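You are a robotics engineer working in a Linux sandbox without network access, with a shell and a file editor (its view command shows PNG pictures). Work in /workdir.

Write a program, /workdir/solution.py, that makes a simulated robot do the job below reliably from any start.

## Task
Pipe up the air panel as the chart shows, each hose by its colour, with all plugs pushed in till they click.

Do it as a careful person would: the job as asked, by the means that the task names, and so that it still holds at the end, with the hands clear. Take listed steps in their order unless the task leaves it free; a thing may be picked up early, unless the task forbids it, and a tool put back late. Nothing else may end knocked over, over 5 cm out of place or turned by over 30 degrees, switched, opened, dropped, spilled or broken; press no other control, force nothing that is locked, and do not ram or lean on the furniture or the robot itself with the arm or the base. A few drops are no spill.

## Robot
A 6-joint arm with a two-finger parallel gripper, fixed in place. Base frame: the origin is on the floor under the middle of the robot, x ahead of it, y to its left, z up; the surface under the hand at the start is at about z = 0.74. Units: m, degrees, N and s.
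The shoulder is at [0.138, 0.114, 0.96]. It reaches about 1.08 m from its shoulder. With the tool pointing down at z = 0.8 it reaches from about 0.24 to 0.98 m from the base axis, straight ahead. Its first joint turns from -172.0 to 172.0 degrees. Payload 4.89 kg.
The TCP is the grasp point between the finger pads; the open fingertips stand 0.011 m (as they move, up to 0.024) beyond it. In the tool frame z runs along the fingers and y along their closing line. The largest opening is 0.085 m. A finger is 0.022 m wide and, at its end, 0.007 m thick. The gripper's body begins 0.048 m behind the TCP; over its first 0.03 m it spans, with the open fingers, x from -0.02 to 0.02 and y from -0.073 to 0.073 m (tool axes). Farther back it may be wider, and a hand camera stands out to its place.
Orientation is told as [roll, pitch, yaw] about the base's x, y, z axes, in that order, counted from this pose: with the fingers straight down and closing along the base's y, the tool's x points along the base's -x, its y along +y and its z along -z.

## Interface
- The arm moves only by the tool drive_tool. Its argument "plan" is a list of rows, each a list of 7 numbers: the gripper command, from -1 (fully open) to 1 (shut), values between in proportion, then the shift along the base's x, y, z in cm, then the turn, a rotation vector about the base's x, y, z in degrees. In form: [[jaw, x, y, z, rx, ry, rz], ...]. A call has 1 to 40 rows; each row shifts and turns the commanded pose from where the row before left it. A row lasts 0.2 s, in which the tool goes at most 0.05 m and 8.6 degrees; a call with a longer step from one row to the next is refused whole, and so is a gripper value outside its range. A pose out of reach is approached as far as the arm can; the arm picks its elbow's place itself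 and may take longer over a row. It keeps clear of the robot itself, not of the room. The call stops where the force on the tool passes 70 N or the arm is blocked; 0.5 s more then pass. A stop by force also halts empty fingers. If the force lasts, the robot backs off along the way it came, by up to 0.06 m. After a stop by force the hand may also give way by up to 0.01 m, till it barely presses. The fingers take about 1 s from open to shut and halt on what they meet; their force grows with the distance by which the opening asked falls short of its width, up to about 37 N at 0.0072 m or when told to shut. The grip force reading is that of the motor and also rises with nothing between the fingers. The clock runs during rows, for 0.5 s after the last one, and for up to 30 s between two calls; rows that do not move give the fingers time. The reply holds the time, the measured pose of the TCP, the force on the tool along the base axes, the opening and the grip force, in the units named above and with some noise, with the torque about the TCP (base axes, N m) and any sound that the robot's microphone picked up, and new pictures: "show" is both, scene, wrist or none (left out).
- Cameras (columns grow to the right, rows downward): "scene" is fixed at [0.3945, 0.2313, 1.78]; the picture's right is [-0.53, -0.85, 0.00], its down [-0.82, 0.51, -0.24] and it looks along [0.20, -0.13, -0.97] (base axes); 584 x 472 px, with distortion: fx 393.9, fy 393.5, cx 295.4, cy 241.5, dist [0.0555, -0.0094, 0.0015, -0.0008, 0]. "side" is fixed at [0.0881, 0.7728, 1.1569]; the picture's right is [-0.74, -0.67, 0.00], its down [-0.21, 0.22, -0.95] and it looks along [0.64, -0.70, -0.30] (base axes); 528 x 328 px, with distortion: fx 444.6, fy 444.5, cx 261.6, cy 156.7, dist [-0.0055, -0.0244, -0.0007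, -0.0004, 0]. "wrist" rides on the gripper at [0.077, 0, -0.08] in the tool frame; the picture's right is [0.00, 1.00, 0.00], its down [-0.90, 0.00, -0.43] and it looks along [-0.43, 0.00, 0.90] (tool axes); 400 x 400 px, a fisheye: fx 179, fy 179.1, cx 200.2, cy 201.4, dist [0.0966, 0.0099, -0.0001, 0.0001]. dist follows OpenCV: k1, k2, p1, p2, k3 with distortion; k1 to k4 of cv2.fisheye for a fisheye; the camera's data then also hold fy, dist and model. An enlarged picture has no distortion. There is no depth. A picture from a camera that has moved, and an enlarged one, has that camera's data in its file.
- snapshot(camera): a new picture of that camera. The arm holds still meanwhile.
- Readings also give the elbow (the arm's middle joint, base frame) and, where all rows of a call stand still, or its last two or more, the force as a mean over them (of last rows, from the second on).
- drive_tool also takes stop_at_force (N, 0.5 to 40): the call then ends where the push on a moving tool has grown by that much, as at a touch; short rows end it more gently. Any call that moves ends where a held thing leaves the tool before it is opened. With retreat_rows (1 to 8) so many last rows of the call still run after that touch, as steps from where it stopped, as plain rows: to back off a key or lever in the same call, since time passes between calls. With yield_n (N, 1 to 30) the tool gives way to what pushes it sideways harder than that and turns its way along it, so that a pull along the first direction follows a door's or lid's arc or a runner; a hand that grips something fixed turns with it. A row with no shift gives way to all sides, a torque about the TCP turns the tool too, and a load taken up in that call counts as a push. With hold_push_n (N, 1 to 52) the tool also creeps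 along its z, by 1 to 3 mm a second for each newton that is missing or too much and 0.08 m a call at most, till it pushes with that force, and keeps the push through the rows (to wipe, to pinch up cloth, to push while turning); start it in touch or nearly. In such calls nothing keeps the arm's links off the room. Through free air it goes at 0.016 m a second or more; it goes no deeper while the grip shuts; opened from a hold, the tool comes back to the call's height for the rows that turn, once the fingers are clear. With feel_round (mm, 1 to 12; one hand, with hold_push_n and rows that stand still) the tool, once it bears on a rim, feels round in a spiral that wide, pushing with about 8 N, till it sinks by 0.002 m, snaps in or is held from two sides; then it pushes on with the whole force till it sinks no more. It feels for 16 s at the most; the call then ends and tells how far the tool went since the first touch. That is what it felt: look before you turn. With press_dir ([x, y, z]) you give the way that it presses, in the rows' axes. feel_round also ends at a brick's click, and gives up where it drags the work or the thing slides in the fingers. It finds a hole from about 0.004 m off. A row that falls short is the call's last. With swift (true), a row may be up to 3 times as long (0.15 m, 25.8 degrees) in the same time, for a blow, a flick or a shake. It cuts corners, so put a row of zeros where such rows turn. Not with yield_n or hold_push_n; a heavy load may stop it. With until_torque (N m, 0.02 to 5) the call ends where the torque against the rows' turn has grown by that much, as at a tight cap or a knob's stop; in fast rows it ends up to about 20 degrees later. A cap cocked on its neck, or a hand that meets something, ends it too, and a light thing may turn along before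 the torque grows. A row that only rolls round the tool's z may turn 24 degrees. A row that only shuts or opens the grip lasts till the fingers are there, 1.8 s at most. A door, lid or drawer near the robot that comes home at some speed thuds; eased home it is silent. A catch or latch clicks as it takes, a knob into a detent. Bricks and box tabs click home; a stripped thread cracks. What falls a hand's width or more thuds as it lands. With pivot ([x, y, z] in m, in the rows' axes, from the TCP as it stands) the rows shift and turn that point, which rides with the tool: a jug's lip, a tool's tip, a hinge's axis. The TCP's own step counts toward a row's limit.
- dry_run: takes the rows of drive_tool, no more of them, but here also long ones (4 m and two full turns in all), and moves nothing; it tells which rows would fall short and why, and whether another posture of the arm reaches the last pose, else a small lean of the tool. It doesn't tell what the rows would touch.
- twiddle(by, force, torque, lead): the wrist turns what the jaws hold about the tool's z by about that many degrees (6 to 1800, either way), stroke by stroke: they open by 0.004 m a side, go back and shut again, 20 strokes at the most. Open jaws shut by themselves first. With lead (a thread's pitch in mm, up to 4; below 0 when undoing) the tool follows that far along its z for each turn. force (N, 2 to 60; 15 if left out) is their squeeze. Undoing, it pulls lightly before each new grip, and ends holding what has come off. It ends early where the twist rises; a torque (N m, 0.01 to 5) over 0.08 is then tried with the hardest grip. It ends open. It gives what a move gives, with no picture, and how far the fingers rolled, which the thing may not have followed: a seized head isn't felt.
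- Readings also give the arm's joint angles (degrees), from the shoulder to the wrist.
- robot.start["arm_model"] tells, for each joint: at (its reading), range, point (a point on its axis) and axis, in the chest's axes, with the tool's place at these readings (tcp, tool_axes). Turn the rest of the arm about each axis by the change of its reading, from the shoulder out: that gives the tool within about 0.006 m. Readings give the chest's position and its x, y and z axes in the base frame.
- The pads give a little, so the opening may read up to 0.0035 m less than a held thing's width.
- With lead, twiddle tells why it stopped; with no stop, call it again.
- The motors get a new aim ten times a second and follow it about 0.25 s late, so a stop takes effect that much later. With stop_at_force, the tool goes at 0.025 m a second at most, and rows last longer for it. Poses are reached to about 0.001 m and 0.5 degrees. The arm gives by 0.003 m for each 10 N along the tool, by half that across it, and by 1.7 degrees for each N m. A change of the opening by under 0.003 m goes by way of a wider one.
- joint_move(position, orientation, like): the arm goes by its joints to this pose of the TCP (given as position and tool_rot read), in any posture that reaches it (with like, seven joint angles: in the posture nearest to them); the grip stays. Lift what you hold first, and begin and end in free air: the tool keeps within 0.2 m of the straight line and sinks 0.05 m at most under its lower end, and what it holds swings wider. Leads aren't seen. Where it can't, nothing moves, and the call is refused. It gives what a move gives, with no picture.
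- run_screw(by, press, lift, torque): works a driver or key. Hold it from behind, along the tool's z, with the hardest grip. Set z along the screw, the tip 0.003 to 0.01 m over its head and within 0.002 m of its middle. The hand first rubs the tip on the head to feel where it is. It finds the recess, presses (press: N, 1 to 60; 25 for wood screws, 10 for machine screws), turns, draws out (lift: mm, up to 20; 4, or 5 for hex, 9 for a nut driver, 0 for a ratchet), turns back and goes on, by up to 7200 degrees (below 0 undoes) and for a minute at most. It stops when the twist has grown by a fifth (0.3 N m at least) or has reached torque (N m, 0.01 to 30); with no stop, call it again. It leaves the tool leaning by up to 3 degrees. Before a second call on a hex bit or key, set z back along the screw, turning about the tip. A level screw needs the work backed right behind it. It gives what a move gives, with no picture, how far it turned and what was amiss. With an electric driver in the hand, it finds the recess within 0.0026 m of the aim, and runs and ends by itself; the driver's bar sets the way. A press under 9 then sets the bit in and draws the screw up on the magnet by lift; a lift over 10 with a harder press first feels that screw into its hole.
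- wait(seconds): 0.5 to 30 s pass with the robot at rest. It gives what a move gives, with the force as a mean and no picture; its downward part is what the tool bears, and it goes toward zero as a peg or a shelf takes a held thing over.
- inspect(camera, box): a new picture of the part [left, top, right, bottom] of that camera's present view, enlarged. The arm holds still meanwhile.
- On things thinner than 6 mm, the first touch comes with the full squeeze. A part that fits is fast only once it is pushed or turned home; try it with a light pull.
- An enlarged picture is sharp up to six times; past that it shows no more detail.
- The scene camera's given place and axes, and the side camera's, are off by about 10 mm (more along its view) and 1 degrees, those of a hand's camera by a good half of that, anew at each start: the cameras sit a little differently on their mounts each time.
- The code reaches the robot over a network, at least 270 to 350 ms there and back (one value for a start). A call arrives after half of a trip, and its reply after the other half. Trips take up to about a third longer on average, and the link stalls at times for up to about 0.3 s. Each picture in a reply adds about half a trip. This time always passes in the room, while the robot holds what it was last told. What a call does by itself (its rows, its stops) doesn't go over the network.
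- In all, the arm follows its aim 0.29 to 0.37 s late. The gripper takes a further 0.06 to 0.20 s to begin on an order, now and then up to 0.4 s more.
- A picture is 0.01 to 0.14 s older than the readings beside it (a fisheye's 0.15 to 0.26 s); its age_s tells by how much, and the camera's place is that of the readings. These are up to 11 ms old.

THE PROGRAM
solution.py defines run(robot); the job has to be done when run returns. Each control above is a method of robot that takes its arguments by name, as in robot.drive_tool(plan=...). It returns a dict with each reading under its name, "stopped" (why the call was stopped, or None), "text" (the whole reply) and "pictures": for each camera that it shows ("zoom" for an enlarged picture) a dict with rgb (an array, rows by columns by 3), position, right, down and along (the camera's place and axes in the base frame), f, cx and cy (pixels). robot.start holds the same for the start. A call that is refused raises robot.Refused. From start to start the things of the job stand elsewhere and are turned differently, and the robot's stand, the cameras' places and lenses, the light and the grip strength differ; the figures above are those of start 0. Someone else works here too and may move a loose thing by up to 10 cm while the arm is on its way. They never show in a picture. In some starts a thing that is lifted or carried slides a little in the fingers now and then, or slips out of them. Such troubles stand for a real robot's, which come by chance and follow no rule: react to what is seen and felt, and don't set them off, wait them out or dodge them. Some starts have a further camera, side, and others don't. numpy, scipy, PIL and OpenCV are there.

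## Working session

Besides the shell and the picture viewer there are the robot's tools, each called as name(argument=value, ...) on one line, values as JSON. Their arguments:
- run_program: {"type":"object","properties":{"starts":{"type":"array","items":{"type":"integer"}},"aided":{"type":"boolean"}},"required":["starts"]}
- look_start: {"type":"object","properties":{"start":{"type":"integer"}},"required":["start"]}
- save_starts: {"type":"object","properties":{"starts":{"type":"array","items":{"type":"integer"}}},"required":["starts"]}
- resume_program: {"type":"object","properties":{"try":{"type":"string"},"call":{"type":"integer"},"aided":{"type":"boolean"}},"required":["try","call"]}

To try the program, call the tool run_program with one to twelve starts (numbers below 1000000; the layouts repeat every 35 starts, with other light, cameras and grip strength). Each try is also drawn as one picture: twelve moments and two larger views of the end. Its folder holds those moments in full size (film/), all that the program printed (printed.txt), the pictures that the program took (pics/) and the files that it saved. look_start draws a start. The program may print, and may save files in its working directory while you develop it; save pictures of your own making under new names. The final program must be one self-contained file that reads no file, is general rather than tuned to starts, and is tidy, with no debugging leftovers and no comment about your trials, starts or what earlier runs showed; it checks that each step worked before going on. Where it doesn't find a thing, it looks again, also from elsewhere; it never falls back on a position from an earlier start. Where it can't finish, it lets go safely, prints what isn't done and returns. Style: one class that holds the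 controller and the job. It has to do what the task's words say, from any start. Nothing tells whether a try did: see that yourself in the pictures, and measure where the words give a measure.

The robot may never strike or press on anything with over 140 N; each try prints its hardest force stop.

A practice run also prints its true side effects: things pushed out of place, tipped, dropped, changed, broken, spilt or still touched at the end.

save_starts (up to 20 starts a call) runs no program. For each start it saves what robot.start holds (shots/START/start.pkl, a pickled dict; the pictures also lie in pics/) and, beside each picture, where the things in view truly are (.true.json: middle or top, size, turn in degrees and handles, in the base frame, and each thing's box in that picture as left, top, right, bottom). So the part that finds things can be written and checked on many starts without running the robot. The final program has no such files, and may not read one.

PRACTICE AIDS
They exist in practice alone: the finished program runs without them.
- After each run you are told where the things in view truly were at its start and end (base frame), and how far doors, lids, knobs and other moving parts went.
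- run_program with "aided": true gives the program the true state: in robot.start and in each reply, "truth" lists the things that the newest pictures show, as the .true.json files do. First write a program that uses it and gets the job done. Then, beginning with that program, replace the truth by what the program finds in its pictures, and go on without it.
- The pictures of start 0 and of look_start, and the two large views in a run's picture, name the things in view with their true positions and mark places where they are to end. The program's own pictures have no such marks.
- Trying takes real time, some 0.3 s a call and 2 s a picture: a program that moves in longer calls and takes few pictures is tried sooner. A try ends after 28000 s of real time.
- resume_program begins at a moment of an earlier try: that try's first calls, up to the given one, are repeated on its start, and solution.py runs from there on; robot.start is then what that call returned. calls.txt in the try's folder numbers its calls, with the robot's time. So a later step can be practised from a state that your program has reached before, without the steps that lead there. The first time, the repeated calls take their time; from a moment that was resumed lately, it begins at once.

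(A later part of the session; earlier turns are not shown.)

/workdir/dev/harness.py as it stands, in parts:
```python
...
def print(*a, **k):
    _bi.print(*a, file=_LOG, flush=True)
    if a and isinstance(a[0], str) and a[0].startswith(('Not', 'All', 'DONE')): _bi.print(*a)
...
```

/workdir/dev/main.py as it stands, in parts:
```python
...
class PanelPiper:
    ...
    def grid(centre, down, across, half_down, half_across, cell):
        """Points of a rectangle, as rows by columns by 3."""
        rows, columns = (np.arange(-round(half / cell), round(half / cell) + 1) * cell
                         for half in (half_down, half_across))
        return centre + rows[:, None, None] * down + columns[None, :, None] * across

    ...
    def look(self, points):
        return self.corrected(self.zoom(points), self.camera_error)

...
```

```bash
sed -n 330,700p /workdir/solution.py
```

```text
        for middle in (0.17, -0.11, -0.38):
            target = np.array([0.0, middle, PORT_HEIGHT])
            self.place_camera(target + [-0.23, 0, 0.15], [-35, 0, 0])
            pictures.append(self.zoom([target - 0.14 * Y, target + 0.14 * Y]))
        views = [self.corrected(picture, self.camera_error) for picture in pictures]
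        if self.match_sockets(views, -0.11 * Y, (0.08, 0.46), np.arange(-4, 4.1, 0.25), 0.001) < 9:
            return False
        sightings = [(picture, self.find_bores(view, 0.012)) for picture, view in zip(pictures, views)]
        if sum(len(bores) for _, bores in sightings) < 8:
            return False
        self.adjust(sightings)
        target = np.array([0.0, -0.105, PORT_HEIGHT])
        for offset, angles in (([-0.14, 0.0, 0.11], [0, 0, 0]),
                               ([-0.16, -0.06, 0.13], [-25, 0, 35]),
                               ([-0.16, 0.07, 0.13], [-30, -30, -20]),
                               ([-0.16, 0.06, 0.13], [-25, 0, -55]),
                               ([-0.16, -0.07, 0.13], [-30, 30, 20])):
            self.place_camera(target + offset, angles)
            picture = self.zoom([target - 0.085 * Y, target + 0.085 * Y])
            sightings.append((picture, self.find_bores(self.corrected(picture, self.camera_error), 0.012)))
            miss = self.adjust(sightings)
        return miss < 1.0 and sum(bool(bores) for _, bores in sightings) >= 6

    def find_panel(self):
        """Looks for the panel with the fixed camera, then with the hand camera from several places."""
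        for side in (None, 0.2, -0.1, 0.45):
            self.origin, self.heading = TABLE_HEIGHT * Z, 0.0
            self.camera_error = np.zeros(6)
            if side is None:
                picture = self.robot.start["pictures"]["scene"]
            else:
                self.place_camera(np.array([0.45, side, 0.38]), [-20, 0, 0])
                picture = self.robot.snapshot(camera="wrist")["pictures"]["wrist"]
            count = self.match_sockets([picture], 0.7 * X, (0.5, 0.9), np.arange(-45, 45.1, 0.75), 0.003)
            if count >= 8 and self.calibrate():
                return True
        return False

    # ------------------------------------------------------- plugs and hoses

    @staticmethod
    def ramp(values, low, high):
        return np.clip((values - low) / (high - low), 0, 1)

    def against_table(self, picture):
        """The picture as logarithms of its colours over those of the table around."""
        rgb = picture["rgb"]
        height = self.to_panel(picture["position"])[2]
        shrink = min(1.0, height / picture["f"] / 0.0022)
        small = cv2.resize(rgb, None, fx=shrink, fy=shrink, interpolation=cv2.INTER_AREA)
        corners = [[x, y, 0] for x, y in ((TABLE_EDGE, -0.8), (TABLE_EDGE, 0.6), (-0.005, 0.6), (-0.005, -0.8))]
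        outline = self.project(picture, np.linspace(corners, np.roll(corners, -1, axis=0), 20, axis=1))
        on_table = cv2.fillPoly(np.zeros(small.shape[:2], np.uint8),
                                [np.clip(shrink * outline, -1e4, 1e4).reshape(-1, 2).astype(np.int32)], 1)
        padded, on_table = np.pad(small, ((15, 15), (15, 15), (0, 0))), np.pad(on_table, 15)
        # Black and white in turns leave a median as it is.
        padded[on_table == 0] = 255 * (np.indices(on_table.shape).sum(axis=0) % 2)[on_table == 0, None]
        table = cv2.resize(cv2.medianBlur(padded, 31)[15:-15, 15:-15], rgb.shape[1::-1])
        ratios = np.log((rgb + np.float32(10)) / (table + np.float32(10)))
        # What is burnt out is whiter than it reads.
        burnt = (rgb.min(axis=-1) > 250) & (table[..., 2] < 245)
        ratios[burnt, 2] = np.maximum(ratios[burnt, 2], 0.18)
        return dict(picture, rgb=ratios)

    def colour_maps(self, pictures, centre, half_x, half_y):
        """How much each cell of a level rectangle looks like each hose colour, from 0 to 1."""
        grid = self.grid(np.asarray(centre), X, Y, half_x, half_y, CELL)
        ratios = self.rectify([self.against_table(picture) for picture in pictures], grid)
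        red, green, blue = np.moveaxis(np.nan_to_num(ratios), -1, 0)
        maps = {"red": self.ramp(red - (green + blue) / 2, 0.15, 0.6),
                "blue": self.ramp(blue - red, 0.3, 0.75)}
        plain = (1 - np.maximum(maps["red"], maps["blue"])) ** 2
        maps["white"] = plain * self.ramp(blue, 0.01, 0.16) * self.ramp(blue - red, 0.04, 0.11)
        # Shadows keep the warm tint of the table; black and bare metal lack it.
        darkness, grey = -(red + green + blue) / 3, ndimage.gaussian_filter(blue - red, 0.001 / CELL)
        maps["black"] = plain * self.ramp(darkness + 2 * grey, 0.45, 0.9) * self.ramp(darkness, 0.15, 0.35)
        # Right beside blue things a shadow lacks it too.
        solid = maps["black"] * np.maximum(1 - ndimage.maximum_filter(maps["blue"], 15), self.ramp(darkness, 0.9, 1.2))
        return dict(maps, things=np.max([maps["red"], maps["blue"], maps["white"], solid], axis=0),
                    lines=plain * self.ramp(darkness - ndimage.gaussian_filter(darkness, 0.004 / CELL), 0.07, 0.3),
                    metal=plain * (1 - maps["black"]) * self.ramp(grey, 0.04, 0.12),
                    corner=grid[0, 0, :2], level=centre[2], eye=self.to_panel(pictures[0]["position"]))

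    @staticmethod
    def sample(maps, layer, points):
        """Values of a layer of the maps at level points."""
        cells = np.moveaxis((points - maps["corner"]) / CELL, -1, 0)
        return ndimage.map_coordinates(layer, cells, order=1)

    @staticmethod
    def direction(heading):
        return np.stack([np.cos(np.radians(heading)), np.sin(np.radians(heading))], axis=-1)

    def patch(self, maps, layer, centres, headings, along, across):
        """Values of a layer on a rectangle that rides with a plug; its ranges are in millimetres."""
        ahead, aside = (0.001 * part.ravel() for part in np.meshgrid(
            np.arange(along[0], along[1] + 1, 2), np.arange(across[0], across[1] + 1, 2)))
        nose, left = (self.direction(np.asarray(headings) + turn)[..., None, :] for turn in (0, 90))
        return self.sample(maps, layer, centres[..., None, :] + ahead[:, None] * nose
                           + aside[:, None] * left)

    def layers(self, maps, colour):
        """Where a colour shows, where it shows or may be covered, where its hose may run, and metal."""
        covered = np.max([maps[other] for other in ("red", "blue", "black") if other != colour], axis=0)
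        return {"own": maps[colour].copy(), "any": np.maximum(maps[colour], covered), "metal": maps["metal"],
                "hose": ndimage.maximum_filter(np.maximum(maps[colour], 0.5 * covered), 5)}

    def fit_plug(self, maps, layers, colour, centre, headings, reach, cell=CELL):
        """The plug that fits best near a place: a sleeve, metal at both ends, a hose behind."""
        centres = self.grid(centre[:2], X[:2], Y[:2], reach, reach, cell).reshape(-1, 1, 2)
        shares = [self.patch(maps, layers[layer], centres, headings, along, across).mean(axis=-1)
                  for layer, along, across, _ in PLUG_PATTERN]
        score = sum(share * part[-1] for share, part in zip(shares, PLUG_PATTERN)) * self.ramp(shares[0], 0.1, 0.35)
        place, turn = np.unravel_index(np.argmax(score), score.shape)
        return Plug(colour, np.r_[centres[place, 0], maps["level"]], float(headings[turn]), score.max())

    def find_plugs(self, maps, colour):
        """What look like plugs of a colour on the table, the clearest first."""
        plugs, layers = [], self.layers(maps, colour)
        places = maps["corner"] + CELL * np.moveaxis(np.indices(maps[colour].shape), 0, -1)
        for port in self.seated & set(PORTS):
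            seat = np.linalg.norm(places - self.flatten(maps, self.mouth(port) - COLLAR * X), axis=-1) < 0.016
            layers["own"][seat] = layers["any"][seat] = 0
        rest = layers["own"] * (places[..., 0] < -0.004) * (places[..., 0] > TABLE_EDGE - 0.01)
        for _ in range(12):
            blobs = ndimage.gaussian_filter(rest, 0.004 / CELL)
            peak = np.unravel_index(blobs.argmax(), blobs.shape)
            if blobs[peak] < 0.45:
                break
            plug = self.fit_plug(maps, layers, colour, places[peak], np.arange(-180, 180, 10), 0.008, 0.002)
            plug = self.fit_plug(maps, layers, colour, plug.centre, plug.heading + np.arange(-8, 9, 2), 0.002)
            along, across = np.moveaxis((places - plug.centre[:2]) @ self.spin(plug.heading)[:2, :2], -1, 0)
            sleeve = (abs(along) < 0.013) & (abs(across) < 0.0075)
            rest[sleeve | (np.linalg.norm(places - places[peak], axis=-1) < 0.005)] = 0
            if plug.score > 0.68 and plug.centre[0] > TABLE_EDGE - 0.002:
                plugs.append(plug)
                layers["own"][sleeve] = layers["any"][sleeve] = 0
        return sorted(plugs, key=lambda plug: 0.02 * self.mishaps_at(plug.centre) - plug.score)

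    @staticmethod
    def flatten(maps, point):
        """Where a point shows in the maps."""
        ray = point - maps["eye"]
        return (maps["eye"] + ray * (maps["level"] - maps["eye"][2]) / ray[2])[:2]

    @staticmethod
    def stroke(maps, points, width):
        """A layer that is 1 along a line through these points, so many cells wide."""
        layer = np.zeros(maps["things"].shape, np.uint8)
        cells = np.round((points - maps["corner"]) / CELL).astype(np.int32)
        return cv2.polylines(layer, [cells[:, ::-1]], False, 1, width)

    def hose_map(self, maps, colour):
        """A layer that is 1 along the middle of the hoses of a colour, and less where they may be covered."""
        layers = [maps[colour]] + [0.25 * maps[other] for other in CHART] + [maps["lines"]] * (colour == "black")
        shown = ndimage.gaussian_filter(np.max(layers, axis=0), 0.001 / CELL)
        return 1 - (1 - shown / np.maximum(ndimage.maximum_filter(shown, 5), 0.35)) ** 2

    @staticmethod
    def prune(places, headings, costs):
        """The indices of the ways worth following: cheap, unlike each other and not all in one area."""
        order = np.argsort(costs)[:np.count_nonzero(costs < costs.min() + 20)]
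        cells = np.c_[places[order] // 0.002, headings[order] % 360 // 8] @ [1e5, 1e2, 1]
        order = order[np.sort(np.unique(cells, return_index=True)[1])]
        areas = places[order] // 0.03 @ [1e2, 1]
        order, areas = order[np.argsort(areas, kind="stable")], np.sort(areas)
        rank_in_area = np.arange(len(order)) - np.searchsorted(areas, areas)
        return order[np.argsort(costs[order] + 0.03 * rank_in_area)[:700]]

    def trace(self, maps, on_hose, plugs, first):
        """Follows the hose from one of the plugs, by a beam search for smooth ways.

        Gives the cheapest way of the hose's length to each plug, and last the cheapest to anywhere.
        """
        noses = np.array([plug.heading for plug in plugs])
        tails = np.array([self.flatten(maps, plug.centre - TAIL * self.spin(plug.heading) @ X)
                          for plug in plugs])
        rises = np.array([RISE * (plug.centre[2] == PORT_HEIGHT) for plug in plugs] + [0])
        lengths = HOSE_LENGTH[plugs[first].colour] + rises[first] + rises
        bends = np.array([0, -3, 3, -7, 7, -12, 12, -20, 20, -32, 32])
        places, headings, curls, total = tails[[first]], noses[[first]] + 180.0, np.zeros(1), np.zeros(1)
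        steps, best = [], [(np.inf, 0, 0)] * len(lengths)
        for travelled in np.arange(HOSE_STEP, 1.08 * lengths.max(), HOSE_STEP):
            headings = (headings[:, None] + bends).ravel()
            places = np.repeat(places, len(bends), axis=0) + HOSE_STEP * self.direction(headings)
            fit = np.maximum(self.sample(maps, on_hose, places), 0.95 * (places[:, 0] < TABLE_EDGE))
            total = (total[:, None] + (bends / 40) ** 2 + ((bends - curls[:, None]) / 9) ** 2).ravel() + 2 * (1 - fit)
            curls = (0.75 * curls[:, None] + 0.25 * bends).ravel()
            keep = self.prune(places, headings, total)
            places, headings, curls, total = places[keep], headings[keep], curls[keep], total[keep]
            steps.append((places, headings, keep // len(bends)))
            misfit = (np.linalg.norm(places[:, None] - tails, axis=-1) / 0.003
                      + 3 * (1 - np.cos(np.radians(headings[:, None] - noses))))
            costs = total[:, None] + np.pad(misfit, ((0, 0), (0, 1))) + ((travelled - lengths) / 0.015) ** 2
            best = [min(old, (new.min(), len(steps), new.argmin())) for old, new in zip(best, costs.T)]
        ways = []
        for cost, count, index in best:
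            way = []
            for places, headings, parents in steps[count - 1::-1]:
                way.insert(0, (*places[index], headings[index]))
                index = parents[index]
            ways.append(Way(min(cost, LOST_WAY), np.array(way)[:, :2], np.array(way)[:, 2]))
        return ways

    def is_plug(self, maps, on_hose, plug, others):
        """Whether a plug shows clearly, or a hose leads from it to one of the others."""
        if plug.score > 0.88:
            return True
        _, *ways, anywhere = self.trace(maps, on_hose, [plug] + [other for other in others if other is not plug], 0)
        return any(way.cost < min(anywhere.cost + 12, LOST_WAY) for way in ways)

    def hidden_end(self, maps, on_hose, ends, ports, ways):
        """A plug that does not show: it is where the hose runs to from an end that lacks a partner."""
        def cost(pair):
            hose = tuple(ports[end] for end in pair)
            against_chart = all(hose) * (-5 if hose in CHART[ends[0].colour] else 5)
            return min(ways[a][b].cost for a, b in permutations(pair)) + against_chart

        lonely = 0
        if len(ends) == 3:
            a, b = min(combinations(range(3), 2), key=cost)
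            lonely, on_hose = 3 - a - b, on_hose - 0.15 * self.stroke(maps, ways[a][b].points, 7)
        way = self.trace(maps, on_hose, ends, lonely)[-1]
        centre = way.points[-1] + TAIL * self.direction(way.headings[-1])
        return Plug(ends[0].colour, np.r_[centre, PLUG_RADIUS], way.headings[-1], 0.0)

    def find_ends(self, maps, colour):
        """The ends of the hoses of a colour, the port of each (or None) and the ways between them."""
        count = 2 * len(CHART[colour])
        ports = [port for hose in CHART[colour] for port in hose if port in self.seated]
        ends = [Plug(colour, AIR_OUTLET + TAIL * X if port == "AIR" else self.mouth(port) - COLLAR * X, 0.0, 1.0)
                for port in ports]
        ports += [None] * (count - len(ports))
        plugs, on_hose = self.find_plugs(maps, colour), self.hose_map(maps, colour)
        unmatched = [end for end, port in zip(ends, ports) if MATES[port] not in ports] + plugs
        for plug in plugs:
            if len(ends) < count and self.is_plug(maps, on_hose, plug, unmatched):
                ends.append(plug)
        ends = ends or plugs[:1]
        while True:
            ways = [self.trace(maps, on_hose, ends, first) for first in range(len(ends))]
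            if len(ends) in (0, count):
                return ends, ports, ways
            ends.append(self.hidden_end(maps, on_hose, ends, ports, ways))

    def pair_up(self, ends, ways):
        """How hoses may join these ends, as (doubt, partner of each), the likeliest first.

        What earlier looks showed counts too, as far as the ends are known again by their places.
        """
        if len(ends) == 2:
            return [(0.0, [1, 0])]
        # Ends i and j are partners in the pairing numbered (i xor j) - 1.
        pairings = np.arange(4) ^ np.arange(1, 4)[:, None]
        costs = np.array([[way.cost for way in row[:-1]] for row in ways])
        doubts = np.minimum(costs, costs.T)[np.arange(4), pairings].sum(axis=1) / 2
        doubts -= doubts.min()
        places = np.array([end.centre for end in ends])
        if ends[0].colour in self.pairings:
            earlier_places, earlier_doubts = self.pairings[ends[0].colour]
            orders = np.array(list(permutations(range(4))))
            gaps = np.linalg.norm(places - earlier_places[orders], axis=-1)
            moved = 30 * (np.minimum(gaps / 0.025, 1) ** 2).sum(axis=1, keepdims=True)
            recalled = (earlier_doubts[(orders[:, :1] ^ orders[:, 1:]) - 1] + moved - moved.min()).min(axis=0)
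            doubts = np.maximum(doubts, 0.9 * recalled + 0.3 * doubts)
        self.pairings[ends[0].colour] = (places, doubts)
        return sorted(zip(doubts, pairings.tolist()))

    def note_move(self, plug, place):
        """Remembers where a plug was put, so that it is known again."""
        if plug.colour in self.pairings:
            places = self.pairings[plug.colour][0]
            places[np.linalg.norm(places - plug.centre, axis=1).argmin()] = place

    # -------------------------------------------------------------- gripping

    @staticmethod
    def hand_outline():
        """Points on the outside of the hand at its ready opening, in the tool frame."""
        heights = np.arange(0, 0.151, 0.005)
        wide = np.interp(heights, [0, 0.038, 0.05, 0.065, 0.085], [0.018, 0.025, 0.037, 0.054, 0.066])
        thick = np.interp(heights, [0.045, 0.05], [0.011, 0.02])
        points = [(a * x, b * y, height) for x, y, height in zip(thick, wide, heights)
                  for a in (-1, 0, 1) for b in (-1, -0.5, 0.5, 1)]
        points += [(x, y, 0.11) for x in (-0.06, 0.065, 0.098) for y in (-0.025, 0, 0.025)]
        return np.array(points) * [1, 1, -1] + FINGERTIP * Z

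    def hand_fits(self, pose):
        """Whether the arm reaches a pose, clear of the wall, the panel and the plugs in it."""
        x, y, z = (pose[0] + self.outline @ self.rotation(pose[1]).T).T
        hit = (x > 0) & (z < 0.007) | (x > 0.006) & (z < 0.082) | (x > 0.012) & (z < 0.12)
        for port, along in PORTS.items():
            front = -0.042 if port in self.seated else -0.003
            hit |= (x > front) & (np.hypot(y - along, z - PORT_HEIGHT) < 0.012)
        return (not hit.any() and self.withdrawn(pose, 0.2)[0][1] > RIGHT_LIMIT
                and self.reaches(pose) and self.reaches(self.withdrawn(pose, 0.07), 0.003))

    def holding_pose(self, centre, heading, grip):
        """The pose of the TCP at which the fingers have a plug in this grip."""
        angles = np.array([grip.pitch, grip.roll, heading], float)
        return self.withdrawn((centre + grip.shift * self.spin(heading) @ X, angles),
                              FINGERTIP - grip.depth)

    def wrist_heading(self, place, heading):
        """A heading, counted so that the wrist can turn to it at this place."""
        middle = self.swing(place)
        return middle + np.clip((heading - middle + 180) % 360 - 180, -168, 168)

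    def clutter(self, maps, centre, heading, along, across):
        """The share that things take of a strip on either side of an axis; ranges in millimetres."""
        return max(self.ramp(self.patch(maps, maps["things"], centre[:2], heading, along, side), 0.5, 0.9).mean()
                   for side in (across, (-across[1], -across[0])))

    def plan_grip(self, maps, plug, pitch, crowded=False):
        """A firm grip on a plug that lies on the table, with room for the hand; or None.

        A crowded grip puts up with a hose beside the plug: the fingertips stay above it.
        """
        heading = self.wrist_heading(plug.centre, plug.heading)
        shifts = {shift: self.clutter(maps, plug.centre, heading, 1000 * shift + np.array([-11, 11]), (9, 15))
                  for shift in (-0.002, -0.005, 0.001)}
        for shift in sorted(shifts, key=shifts.get):
            free = shifts[shift] <= 0.025
            if not plug.score or not (free or crowded):
                break
            for roll in (0, 5, -5, 10, -10, 15, -15):
                tilt, lean = np.radians([abs(pitch), abs(roll)])
                depth = ((PLUG_RADIUS - 0.001 - 0.0125 * np.sin(lean)) / np.cos(lean)
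                         - 0.011 * np.sin(tilt)) / np.cos(tilt)
                grip = Grip(shift, depth if free else min(depth, 0.0025), pitch, roll)
                if depth > 0.002 and self.hand_fits(self.holding_pose(plug.centre, heading, grip)):
                    return grip
        return None

    def grip_as_taken(self, centre, heading, grip):
        """The grip that the fingers really have, from where the arm stood when they shut."""
        _, aside, along = self.rotation([grip.pitch, grip.roll, heading]).T
        shift, behind, _ = np.linalg.solve(np.c_[self.spin(heading) @ X, -along, aside], self.tcp() - centre)
        return grip._replace(shift=shift, depth=FINGERTIP - behind)

    def holds(self, low, high):
        return self.jaw > 0.99 and low < self.reply["opening"] < high

    def holds_plug(self):
        return self.holds(0.0105, 0.0165)

    def let_go(self):
        """Opens the fingers and takes them up out of the way."""
        self.set_opening(PLUG_OPENING)
        self.move(self.withdrawn(self.present_pose(), 0.07))

    def look_closely(self, place, heading):
        """Colour maps round a place on the table, seen from straight above."""
        self.place_camera(np.r_[place[:2], 0.24], [0, 0, self.wrist_heading(place, heading)])
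        picture = self.look([place + self.spin(heading) @ [ahead, aside, 0]
                             for ahead in (-0.07, 0.07) for aside in (-0.07, 0.07)])
        return self.colour_maps([picture], place, 0.08, 0.08)

    def take(self, pose, opening):
        """Lowers the open fingers to a pose and, if they get there, shuts them."""
        above = self.withdrawn(pose, 0.07)
        self.set_opening(opening)
        if self.move((above[0] + 0.03 * Z, above[1]), above):
            self.move(pose, step=0.005, stop_at_force=7)
            if self.tcp()[2] < pose[0][2] + 0.0025:
                self.set_opening(0)

    def mishaps_at(self, place):
        """How often something was tried in vain at this place."""
        return sum(np.linalg.norm(place[:2] - other[:2]) < 0.012 for other in self.mishaps)
```

```bash
sed -n 700,1075p /workdir/solution.py
```

```text
    # ------------------------------------------------- moving plugs into the open

    def plan_hose_grip(self, maps, way):
        """The best hold on a hose, close behind its plug, as (index, spot, heading, grip); or None."""
        options = []
        for index in range(2, len(way.points) - 10):
            spot = np.r_[way.points[index], 0]
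            heading = min((self.wrist_heading(spot, way.headings[index] + flip) for flip in (0, 180)), key=abs)
            clutter = self.clutter(maps, spot, heading, (-10, 10), (5, 11))
            if spot[0] < TABLE_EDGE + 0.015 or clutter > 0.25:
                continue
            cost = index * HOSE_STEP + clutter + 0.06 * self.mishaps_at(spot)
            # Only next to the plug does the hose lie high enough for fingers that lean sideways.
            for roll in (0, 10, -10, 20, -20) if index < 5 else (0,):
                for pitch in (0, 12, -12, 22, -22) if abs(roll) < 20 else (0,):
                    raised = 0.012 * np.sin(np.radians([abs(pitch), abs(roll)])).sum() + 0.0002
                    options.append((cost + 0.001 * (abs(pitch) + abs(roll)),
                                    (index, spot, heading, Grip(0, -raised, pitch, roll))))
        holds = (hold for _, hold in sorted(options, key=lambda option: option[0]))
        return next((hold for hold in holds if self.hand_fits(self.holding_pose(*hold[1:]))), None)

    def plan_landing(self, maps, end, distance, index, spot, heading, grip):
        """Where to take that hold, for the plug to lie in the open at a distance from the panel; or None."""
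        plug = end.plug
        source = np.r_[max(plug.centre[0], TABLE_EDGE), plug.centre[1]]
        lead = np.linalg.norm(source - spot[:2]) + source[0] - plug.centre[0]
        goals = self.grid(spot[:2], X[:2], Y[:2], 0.2, 0.2, 0.01).reshape(-1, 2)
        span = np.linalg.norm(source - goals, axis=1)
        # A short end of hose carries the plug along stiffly, a long one tows it.
        limp = self.ramp(lead, 0.05, 0.15)
        landing = goals + (limp * lead * (source - goals) / np.maximum(span, 1e-6)[:, None]
                           + (1 - limp) * (plug.centre[:2] - spot[:2]))
        nose = NOSE * self.direction(plug.heading)
        own = self.stroke(maps, np.r_[[plug.centre[:2] + nose], end.way.points[:index + 10]], 17)
        room = ndimage.distance_transform_edt(maps["things"] * (1 - own) < 0.5) * CELL
        travel = np.linalg.norm(goals - spot[:2], axis=1)
        merit = (sum(np.minimum(self.sample(maps, room, place), wanted)
                     for place, wanted in ((landing, 0.035), (landing + nose, 0.02), (goals, 0.015)))
                 - 0.1 * travel - np.maximum(0.03 - travel, 0) - limp * np.maximum(lead + 0.04 - span, 0)
                 - 0.25 * np.maximum(landing[:, 0] + distance, 0) - np.maximum(landing[:, 0] + 0.08, 0)
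                 - 2 * np.maximum(TABLE_EDGE + 0.05 - np.minimum(landing[:, 0], goals[:, 0] + 0.02), 0))
        if not end.goals:
            # Hoses that run side by side are told apart by their lengths once one is drawn along.
            bunch = end.way.points[min(index + 20, len(end.way.points) - 1)]
            merit += 0.3 * np.minimum(np.linalg.norm(goals - bunch, axis=1) - np.linalg.norm(spot[:2] - bunch), 0.09)
        if end.anchor is not None:
            slack = (len(end.way.points) - index) * HOSE_STEP - 0.05
            merit -= 5 * np.maximum(np.linalg.norm(goals - end.anchor[:2] + TAIL * X[:2], axis=1) - slack, 0)
        for best in np.argsort(-merit)[:300]:
            if self.hand_fits(self.holding_pose(np.r_[goals[best], 0], heading, grip)):
                return np.r_[goals[best], 0]
        return None

    def clear_plug(self, maps, end, distance):
        """Moves a plug by its hose into the open, if possible at least so far from the panel."""
        hold = self.plan_hose_grip(maps, end.way)
        goal = hold and self.plan_landing(maps, end, distance, *hold)
        if goal is None:
            return
        index, spot, heading, grip = hold
        self.mishaps.append(spot)
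        close = self.look_closely(spot + PLUG_RADIUS * Z, heading)
        aside = np.arange(-0.01, 0.0101, 0.0005)
        spots = spot + np.outer(aside, self.spin(heading) @ Y)
        shown = self.patch(close, close[end.plug.colour], spots[:, :2], heading, (-6, 6), (-2, 2)).mean(axis=-1)
        if shown.max() < 0.4:
            return
        places = [spots[np.argmax(shown - 30 * abs(aside))]]
        self.take(self.holding_pose(places[0], heading, grip), HOSE_OPENING)
        if self.holds(0.0005, 0.008):
            # A plug that may lie under a hose is drawn out before it is lifted.
            behind = places[0] + 0.05 * self.spin(end.way.headings[index]) @ X
            if (self.clutter(maps, end.plug.centre, end.plug.heading, (-26, 30), (9, 13)) > 0.02
                    and behind[0] > TABLE_EDGE + 0.02 and self.hand_fits(self.holding_pose(behind, heading, grip))):
                places.append(behind)
            route = [place + 0.004 * Z for place in places] + [places[-1] + 0.03 * Z, goal + 0.03 * Z, goal + 0.004 * Z]
            if self.move(*(self.holding_pose(place, heading, grip) for place in route), step=0.01, stop_at_force=5):
                self.note_move(end.plug, end.plug.centre + goal - spot)
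        self.let_go()

    # ----------------------------------------------------------- plugging in

    def lean_for(self, port):
        """The least (pitch, roll) at which the arm reaches a port with room to spare."""
        side = 1 if self.to_base(self.mouth(port))[1] > 0 else -1
        for pitch, roll in ((0, 0), (0, 15), (0, 28), (-10, 28), (-18, 32)):
            grip = Grip(0, 0.004, pitch, side * roll)
            if self.reaches(self.holding_pose(self.mouth(port), 0, grip), 0.005):
                break
        return pitch, side * roll

    def plug_in(self, port, grip):
        """Pushes the plug in the hand into a port; True once it has clicked."""
        def pose(back, up, tilt):
            collar = self.mouth(port) - (back - COLLAR) * X + up * Z
            place, angles = self.holding_pose(collar - COLLAR * X, 0, grip)
            turn = self.rotation(angles + tilt * X) @ self.rotation(angles).T
            return collar + turn @ (place - collar), angles + tilt * X

        # A plug whose hose held its tail up was gripped nose down: a tilt about its collar levels it.
        for up, tilt in ((0, 0), (0, -12), (-0.0035, 0), (0.0035, 0), (0, -22)):
            ready = pose(NOSE + 0.012, up, tilt)
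            self.move(ready, step=0.005, stop_at_force=17)
            if not self.holds_plug():
                return False
            trim = (ready[0] - self.tcp()) * [0, 1, 1]
            self.move(*((pose(back, up, tilt)[0] + trim, ready[1]) for back in (NOSE + 0.008, COLLAR - 0.009)),
                      step=0.002, stop_at_force=17)
            if "snap" in str(self.reply.get("heard")):
                self.seated.add(port)
                return True
            self.move(ready, step=0.005, stop_at_force=17)
        self.move(pose(0.06, 0.01, 0), step=0.01)
        return False

    def set_down(self, place, heading, grip):
        """Lays the plug in the hand, if there still is one, on the table and lets go."""
        pose = self.holding_pose(place, heading, grip)
        if self.holds_plug():
            here, angles = self.present_pose()
            above = self.withdrawn(pose, CARRY_HEIGHT - place[2])
            self.move((np.r_[min(here[0], -0.06), here[1], above[0][2]], angles), above, pose,
                      step=0.005, stop_at_force=6)
        self.let_go()

    def free_spot(self, maps, port, grip):
        """The roomiest place in front of a port at which the hand can lay a plug down; or None."""
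        spots = self.grid(np.array([-0.11, PORTS[port], PLUG_RADIUS + 0.002]), X, Y, 0.04, 0.03, 0.01).reshape(-1, 3)
        room = self.sample(maps, ndimage.distance_transform_edt(maps["things"] < 0.5), spots[:, :2])
        return next((spot for spot in spots[np.argsort(-room)] if self.hand_fits(self.holding_pose(spot, 0, grip))), None)

    def connect(self, maps, close, plug, grip, port):
        """Takes a plug to a port; where it does not go in, lays it down again."""
        heading = self.wrist_heading(plug.centre, plug.heading)
        self.take(self.holding_pose(plug.centre, heading, grip), PLUG_OPENING)
        if not self.holds_plug():
            self.let_go()
            return
        grip = self.grip_as_taken(plug.centre, heading, grip)
        # A plug whose nose lies under a hose is drawn out before it is lifted.
        places = [plug.centre + 0.002 * Z]
        behind = places[0] - 0.035 * self.spin(heading) @ X
        if (self.clutter(close, plug.centre, heading, (10, 36), (9, 15)) > 0.02 and behind[0] > TABLE_EDGE + 0.015
                and self.hand_fits(self.holding_pose(behind, heading, grip))):
            places.append(behind)
        route = [self.holding_pose(place, heading, grip) for place in places]
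        route.append(self.withdrawn(route[-1], CARRY_HEIGHT - PLUG_RADIUS))
        leaning = grip._replace(roll=self.leans[port][1])
        route += [self.holding_pose(self.mouth(port) - back * X + up * Z, 0, leaning)
                  for back, up in ((0.08, CARRY_HEIGHT - PORT_HEIGHT), (0.055, 0.008))]
        if not self.move(*route, step=0.02, stop_at_force=6):
            self.set_down(places[-1], heading, grip)
        elif self.plug_in(port, leaning):
            self.note_move(plug, self.mouth(port) - COLLAR * X)
            self.let_go()
        elif (spot := self.free_spot(maps, port, grip)) is None:
            self.set_down(places[-1], heading, grip)
        else:
            self.note_move(plug, spot)
            self.set_down(spot, 0, grip)

    def advance(self, maps, end, port, crowded):
        """Takes a plug to its port or, if it has none yet or offers no hold, into the open."""
        plug = end.plug
        if port and plug.score and self.mishaps_at(plug.centre) % 3 < 2:
            close = self.look_closely(plug.centre, plug.heading)
            seen = self.fit_plug(close, self.layers(close, plug.colour), plug.colour, plug.centre,
                                 plug.heading + np.arange(-14, 15, 2), 0.009)
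            if seen.score < 0.7:
                self.mishaps.append(plug.centre)
                return
            grip = self.plan_grip(close, seen, self.leans[port][0], crowded)
            if grip:
                self.connect(maps, close, seen, grip, port)
                return
        self.clear_plug(maps, end, 0.09 if port else 0.16)

    def take_from_port(self, port, gap):
        """Shuts the fingers on the plug in a port; gives the grip."""
        grip = Grip(-0.002, 0.006, *self.leans[port])
        self.mishaps.append(self.mouth(port))
        self.take(self.holding_pose(self.mouth(port) - (COLLAR + gap) * X, 0, grip), PLUG_OPENING)
        return grip

    def press_home(self, port, gap):
        """Pushes a plug that has been drawn some way out of its port back in."""
        grip = self.take_from_port(port, gap)
        if self.holds_plug():
            self.move(self.holding_pose(self.mouth(port) - (COLLAR - 0.009) * X, 0, grip), step=0.002, stop_at_force=17)
        elif gap > 0.004:
            self.seated.remove(port)
        self.let_go()

    def unplug(self, maps, port):
        """Draws the plug out of a port and lays it on the table."""
        grip = self.take_from_port(port, 0)
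        spot = self.free_spot(maps, port, grip._replace(roll=0))
        out = self.holding_pose(self.mouth(port) - 0.055 * X, 0, grip)
        if spot is not None and self.holds_plug() and self.move(out, step=0.003, stop_at_force=20):
            self.seated.remove(port)
            self.set_down(spot, 0, grip._replace(roll=0))
        else:
            self.let_go()

    # --------------------------------------------------------------- the job

    def survey(self, middle):
        """Pictures of one half of the table."""
        self.place_camera(np.array([-0.19, middle, 0.38]), [0, 0, 0])
        pictures = [self.look(self.grid(np.array([-0.14, middle + side, 0.0]), X, Y, 0.18, 0.18, 0.18))
                    for side in (-0.175, 0.175)]
        return pictures

    def seat_gap(self, pictures, port):
        """How far the plug in a port stands out of it, by the two ends of its sleeve."""
        mix, front = SLEEVES[COLOURS[port]]
        grid = self.grid(self.mouth(port) + [-0.025, 0, 0.006], -X, Y, 0.025, 0.003, 0.00025)
        shade = np.log(np.nan_to_num(self.rectify(pictures, grid)).mean(axis=1) + 10) @ mix
        slope = ndimage.gaussian_filter1d(shade, 3, order=1)
        gaps = np.arange(-0.003, 0.012, 0.00025)
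        rise, fall = (np.interp(gaps + back, -grid[:, 0, 0], slope) for back in (front, front + SLEEVE_LENGTH))
        return gaps[np.argmax(rise - fall)]

    def check_seats(self, pictures, middle, ports):
        """Strikes off the ports whose plug has come out, and notes the gaps of those that are not fully home."""
        maps = self.colour_maps(pictures, np.array([-0.03, middle, PORT_HEIGHT]), 0.04, 0.37)
        for port in self.seated.intersection(ports):
            gap = self.seat_gap(pictures, port)
            centre = self.mouth(port)[:2] - (COLLAR + gap) * X[:2]
            shown = np.mean([self.patch(maps, maps[COLOURS[port]], centre, 0, (-6, 0), side)
                             for side in ((-5, -3), (3, 5))])
            self.gaps.pop(port, None)
            if shown < 0.3:
                self.seated.remove(port)
            elif gap > min(0.0016, self.first_gaps.setdefault(port, gap) + 0.0011):
                self.gaps[port] = gap
                del self.first_gaps[port]

    @staticmethod
    def misplaced(colour, ports, partners):
        """The fewest ports whose plugs must come out, for hoses that join these ends to fit the chart."""
        hoses = [(ports[end], ports[partner]) for end, partner in enumerate(partners) if end < partner]
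        return min(([port for hose, route in zip(hoses, routes) for port in hose if port and port not in route]
                    for routes in permutations(CHART[colour])), key=len)

    def loose_ends(self, maps, colour, margin):
        """The loose ends of the hoses of a colour; also notes the ports that plainly hold a wrong hose.

        The goals of each end are the ports that it may go to by all pairings within the margin of doubt,
        and whether its hose would then loop.
        """
        ends, ports, ways = self.find_ends(maps, colour)
        if not ends:
            return []
        loose = [end for end, port in enumerate(ports) if not port]
        free = [port for hose in CHART[colour] for port in hose if port not in ports]
        # A hose that is loose at both ends goes to its cylinder first, and to its valve after.
        first = [port for port in free if MATES[port] in free and not port.isdigit()]
        pairings = self.pair_up(ends, ways)
        readings = []
        for doubt, partners in pairings:
            wanted = [MATES.get(ports[partner]) for partner in partners]
            if not self.misplaced(colour, ports, partners):
                readings.append((doubt, partners, {(end, port) for end in loose for port in free
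                                                   if port == wanted[end] or not wanted[end] and port in first}))
        least, partners, _ = readings[0]
        self.astray[colour] = self.misplaced(colour, ports, pairings[0][1]) if least > pairings[0][0] + 25 else []
        sure = set.intersection(*(moves for doubt, _, moves in readings if doubt <= least + margin))
        found = []
        for end in loose:
            plug, partner = ends[end], partners[end]
            way = ways[end][partner]
            if ways[partner][end].cost < way.cost:
                way = Way(0, ways[partner][end].points[::-1], ways[partner][end].headings[::-1] + 180)
            bend = way.headings[-1] - way.headings[0] + plug.heading - ends[partner].heading
            goals = {port: not ports[partner] and (bend > 0) != (PORTS[port] > PORTS[MATES[port]])
                     for other, port in sure if other == end}
            found.append(LooseEnd(plug, way, ends[partner].centre if ports[partner] else None, goals))
        return found

    def in_the_way(self, port, plug):
        """Whether the hose from a port would come to arch over a plug."""
        hose = CHART[COLOURS[port]][0]
        closes_bow = COLOURS[port] in ("red", "white") and self.seated.intersection(hose)
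        places = [PORTS.get(end, AIR_OUTLET[1]) for end in (hose if closes_bow else [port])]
        return plug.centre[0] > -0.135 and min(places) - 0.028 < plug.centre[1] < max(places) + 0.028

    def choose_step(self, maps, ends, due, in_vain):
        """The best next step: a loose end, and the port to take it to or None to move it into the open."""
        steps = []
        for end in ends:
            mishaps = self.mishaps_at(end.plug.centre)
            clearing = 0.2 + 0.25 * in_vain + mishaps
            if end.plug.centre[0] < TABLE_EDGE + 0.028:
                steps.append((clearing - 2, end, None))
            if not end.goals:
                hold = self.plan_hose_grip(maps, end.way)
                steps.append((clearing + 12 + (0.15 * hold[0] if hold else 9), end, None))
            for port in set(end.goals).intersection(due):
                # The hose nearer to the panel takes the inner ports.
                nearness = 1 - end.plug.centre[0] / TABLE_EDGE
                rank = due.index(port) + 0.6 * end.goals[port] + 0.55 * (
                    nearness if port in ("STOP OUT", "LIFT DOWN") else 1 - nearness)
                for other in ends:
                    if other is not end and self.in_the_way(port, other.plug):
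                        steps.append((rank + 3.9 + 0.25 * in_vain + self.mishaps_at(other.plug.centre), other, None))
                        rank += 4.5
                ready = mishaps < 2 and self.plan_grip(maps, end.plug, self.leans[port][0])
                steps.append((rank + (mishaps if ready else clearing), end, port))
        return min(steps, key=lambda step: step[0], default=(0, None, None))[1:]

    def work_on(self, half, due):
        """Fills the ports of one half that are due; True if a first look shows them all rightly filled."""
        in_vain = 0
        for count in range(20):
            middle = half.middle + (0, 0.07, -0.07)[in_vain // 2 % 3]
            pictures = self.survey(middle)
            self.check_seats(pictures, middle, half.ports)
            mendable = [port for port in half.ports if self.mishaps_at(self.mouth(port)) < 4]
            if proud := [port for port in mendable if port in self.gaps]:
                for port in proud:
                    self.press_home(port, self.gaps.pop(port))
                continue
            maps = self.colour_maps(pictures, np.array([-0.17, middle, PLUG_RADIUS]), 0.21, 0.37)
            colours = {COLOURS[port] for port in half.ports if port not in self.seated or len(CHART[COLOURS[port]]) > 1}
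            margin = 8 if in_vain < 4 else 0
            ends = [end for colour in sorted(colours) for end in self.loose_ends(maps, colour, margin)]
            if wrong := [port for port in mendable if port in self.astray.get(COLOURS[port], [])]:
                self.unplug(maps, wrong[0])
                continue
            if self.seated.issuperset(due):
                return count == 0
            end, port = self.choose_step(maps, ends, due, in_vain)
            if end:
                self.advance(maps, end, port, crowded=in_vain > 0)
            in_vain = 0 if port in self.seated else in_vain + 1
            if end and in_vain:
                self.mishaps.append(end.plug.centre)
            if in_vain == 7:
                break
        return False

    def fill_ports(self):
        """Works through the stages; True once a last look at both halves shows every plug in its port."""
        return any(self.work_on(half, due) and self.seated.issuperset(PORTS) for half, due in STAGES)

    def pipe_up(self):
        """Does the job, and tells what is left undone."""
        checked = False
        try:
            self.set_opening(PLUG_OPENING)
            if self.find_panel():
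                self.leans = {port: self.lean_for(port) for port in PORTS}
                checked = self.fill_ports()
            else:
                print("The panel was not found.")
        except self.robot.Refused as refusal:
            print(f"A call was refused: {refusal}")
            here, angles = self.present_pose()
            if self.jaw > 0.99:
                self.move((np.r_[here[:2], FINGERTIP], angles), step=0.005, stop_at_force=6)
            self.let_go()
        faulty = set(self.gaps).union(*self.astray.values())
        missing = [port for port in PORTS if port not in self.seated or port in faulty]
        if missing:
            print(f"Not done: the right hose is not fully home in {', '.join(missing)}.")
        else:
            print("All hoses are plugged in." if checked else "Not done: the last check of the plugs.")


def run(robot):
    PanelPiper(robot).pipe_up()
```

```bash
cd /workdir/dev && grep -n '#DEV' main.py | head -40; python3 - <<'E'
p='/workdir/solution.py'
s=open(p).read()
old='''        pictures = [self.look(self.grid(np.array([-0.14, middle + side, 0.0]), X, Y, 0.18, 0.18, 0.18))
                    for side in (-0.175, 0.175)]
        return pictures
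'''
new='''        return [self.look(self.grid(np.array([-0.14, middle + side, 0.0]), X, Y, 0.18, 0.18, 0.18))
                for side in (-0.175, 0.175)]
'''
assert old in s
open(p,'w').write(s.replace(old,new))
E
cd /workdir && python3 -m py_compile solution.py && cp solution.py dev/solution_final_v10.py
python3 - <<'E'
import ast,re
s=open('/workdir/solution.py').read()
t=ast.parse(s)
names=[n.name for n in ast.walk(t) if isinstance(n,ast.FunctionDef)]
for n in names:
    if len(re.findall(r'\b'+n+r'\b',s))<2: print('unused',n)
for n in t.body:
    if isinstance(n,ast.Assign):
        for x in ast.walk(n.targets[0]):
            if isinstance(x,ast.Name) and len(re.findall(r'\b'+x.id+r'\b',s))<2: print('unused const',x.id)
print(re.findall(r'open\(|pickle|truth|keep\(|peek|log\.txt',s))
print(max(map(len,s.splitlines())))
E
```

```text
174:        print("   d", np.round(1000 * (self.reply["position"] - self.aim), 1), np.round(self.measured_angles() - self.angles, 1))  #DEV
352:        print("calib", [len(b) for _, b in sightings], round(miss, 2), np.round(self.camera_error * 1000, 1), np.round(self.origin, 4), round(self.heading, 2))  #DEV
663:                    print("clutter", round(shifts[shift], 2)) if not free else None  #DEV
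689:        keep('hover', self, pictures=[picture], place=place, plug_heading=heading)  #DEV
755:                print("tug", index, spot.round(3), round(heading), grip[2:], "->", goals[best].round(3), "plug to", landing[best].round(3), merit[best].round(3))  #DEV
797:    def peek(self, tag, grip, **data):  #DEV
798:        centre = self.tcp() + self.rotation(self.measured_angles() - self.heading * Z) @ [0, 0, FINGERTIP - grip.depth]  #DEV
799:        tool = self.rotation(self.measured_angles() - self.heading * Z)  #DEV
800:        picture = self.look([centre + tool @ [a, b, 0] for a in (-0.05, 0.03) for b in (-0.02, 0.02)])  #DEV
801:        keep(tag, self, pictures=[picture], grip=tuple(grip), tcp=self.tcp(), tool=tool, truth=self.robot.truth, **data)  #DEV
815:            self.peek('hand', grip, port=port, up=(up, tilt))  #DEV
832:            print("put back")  #DEV
853:        self.peek('grasp', grip, port=port)  #DEV
859:            print("retreat")  #DEV
884:            print("hover", np.round(seen.centre - plug.centre, 4), seen.heading - plug.heading, round(seen.score, 2))  #DEV
886:                print("unseen")  #DEV
890:            print("grip", grip)  #DEV
930:        keep('survey', self, pictures=pictures, middle=middle)  #DEV
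953:                print("seat lost", port, round(shown, 2), round(gap, 4))  #DEV
956:                print("seat gap", port, round(shown, 2), round(gap, 4))  #DEV
974:        print(colour, [(port or np.round(p.centre[:2], 3).tolist(), round(p.heading), round(p.score, 2)) for p, port in zip(ends, ports)])  #DEV
988:        print("ways", [(round(c), w) for c, w in pairings], len(readings))  #DEV
1052:                print("seat wrong", wrong)  #DEV
1058:            print("-->", end and end.plug, port)  #DEV
unused __init__
[]
122
```

View /workdir/start0/pics/000_scene.png

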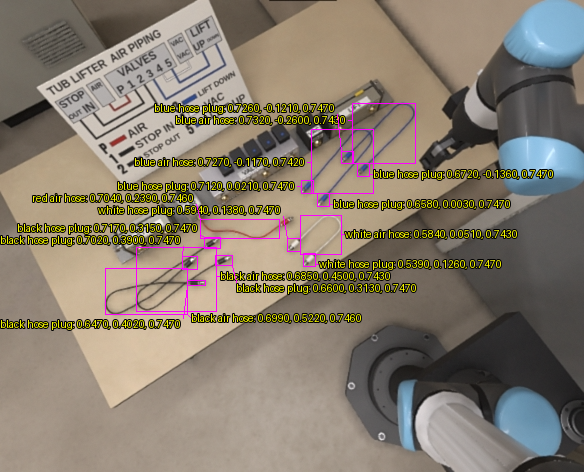

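```bash
cd /workdir; ls shots | wc -l; ls shots | sort -n | tr '\n' ' '
```

```text
40
0 1 2 3 4 5 6 7 8 9 10 11 12 13 14 15 16 17 18 19 20 21 22 23 24 25 26 27 28 29 30 31 32 33 34 35 36 37 38 39 
```

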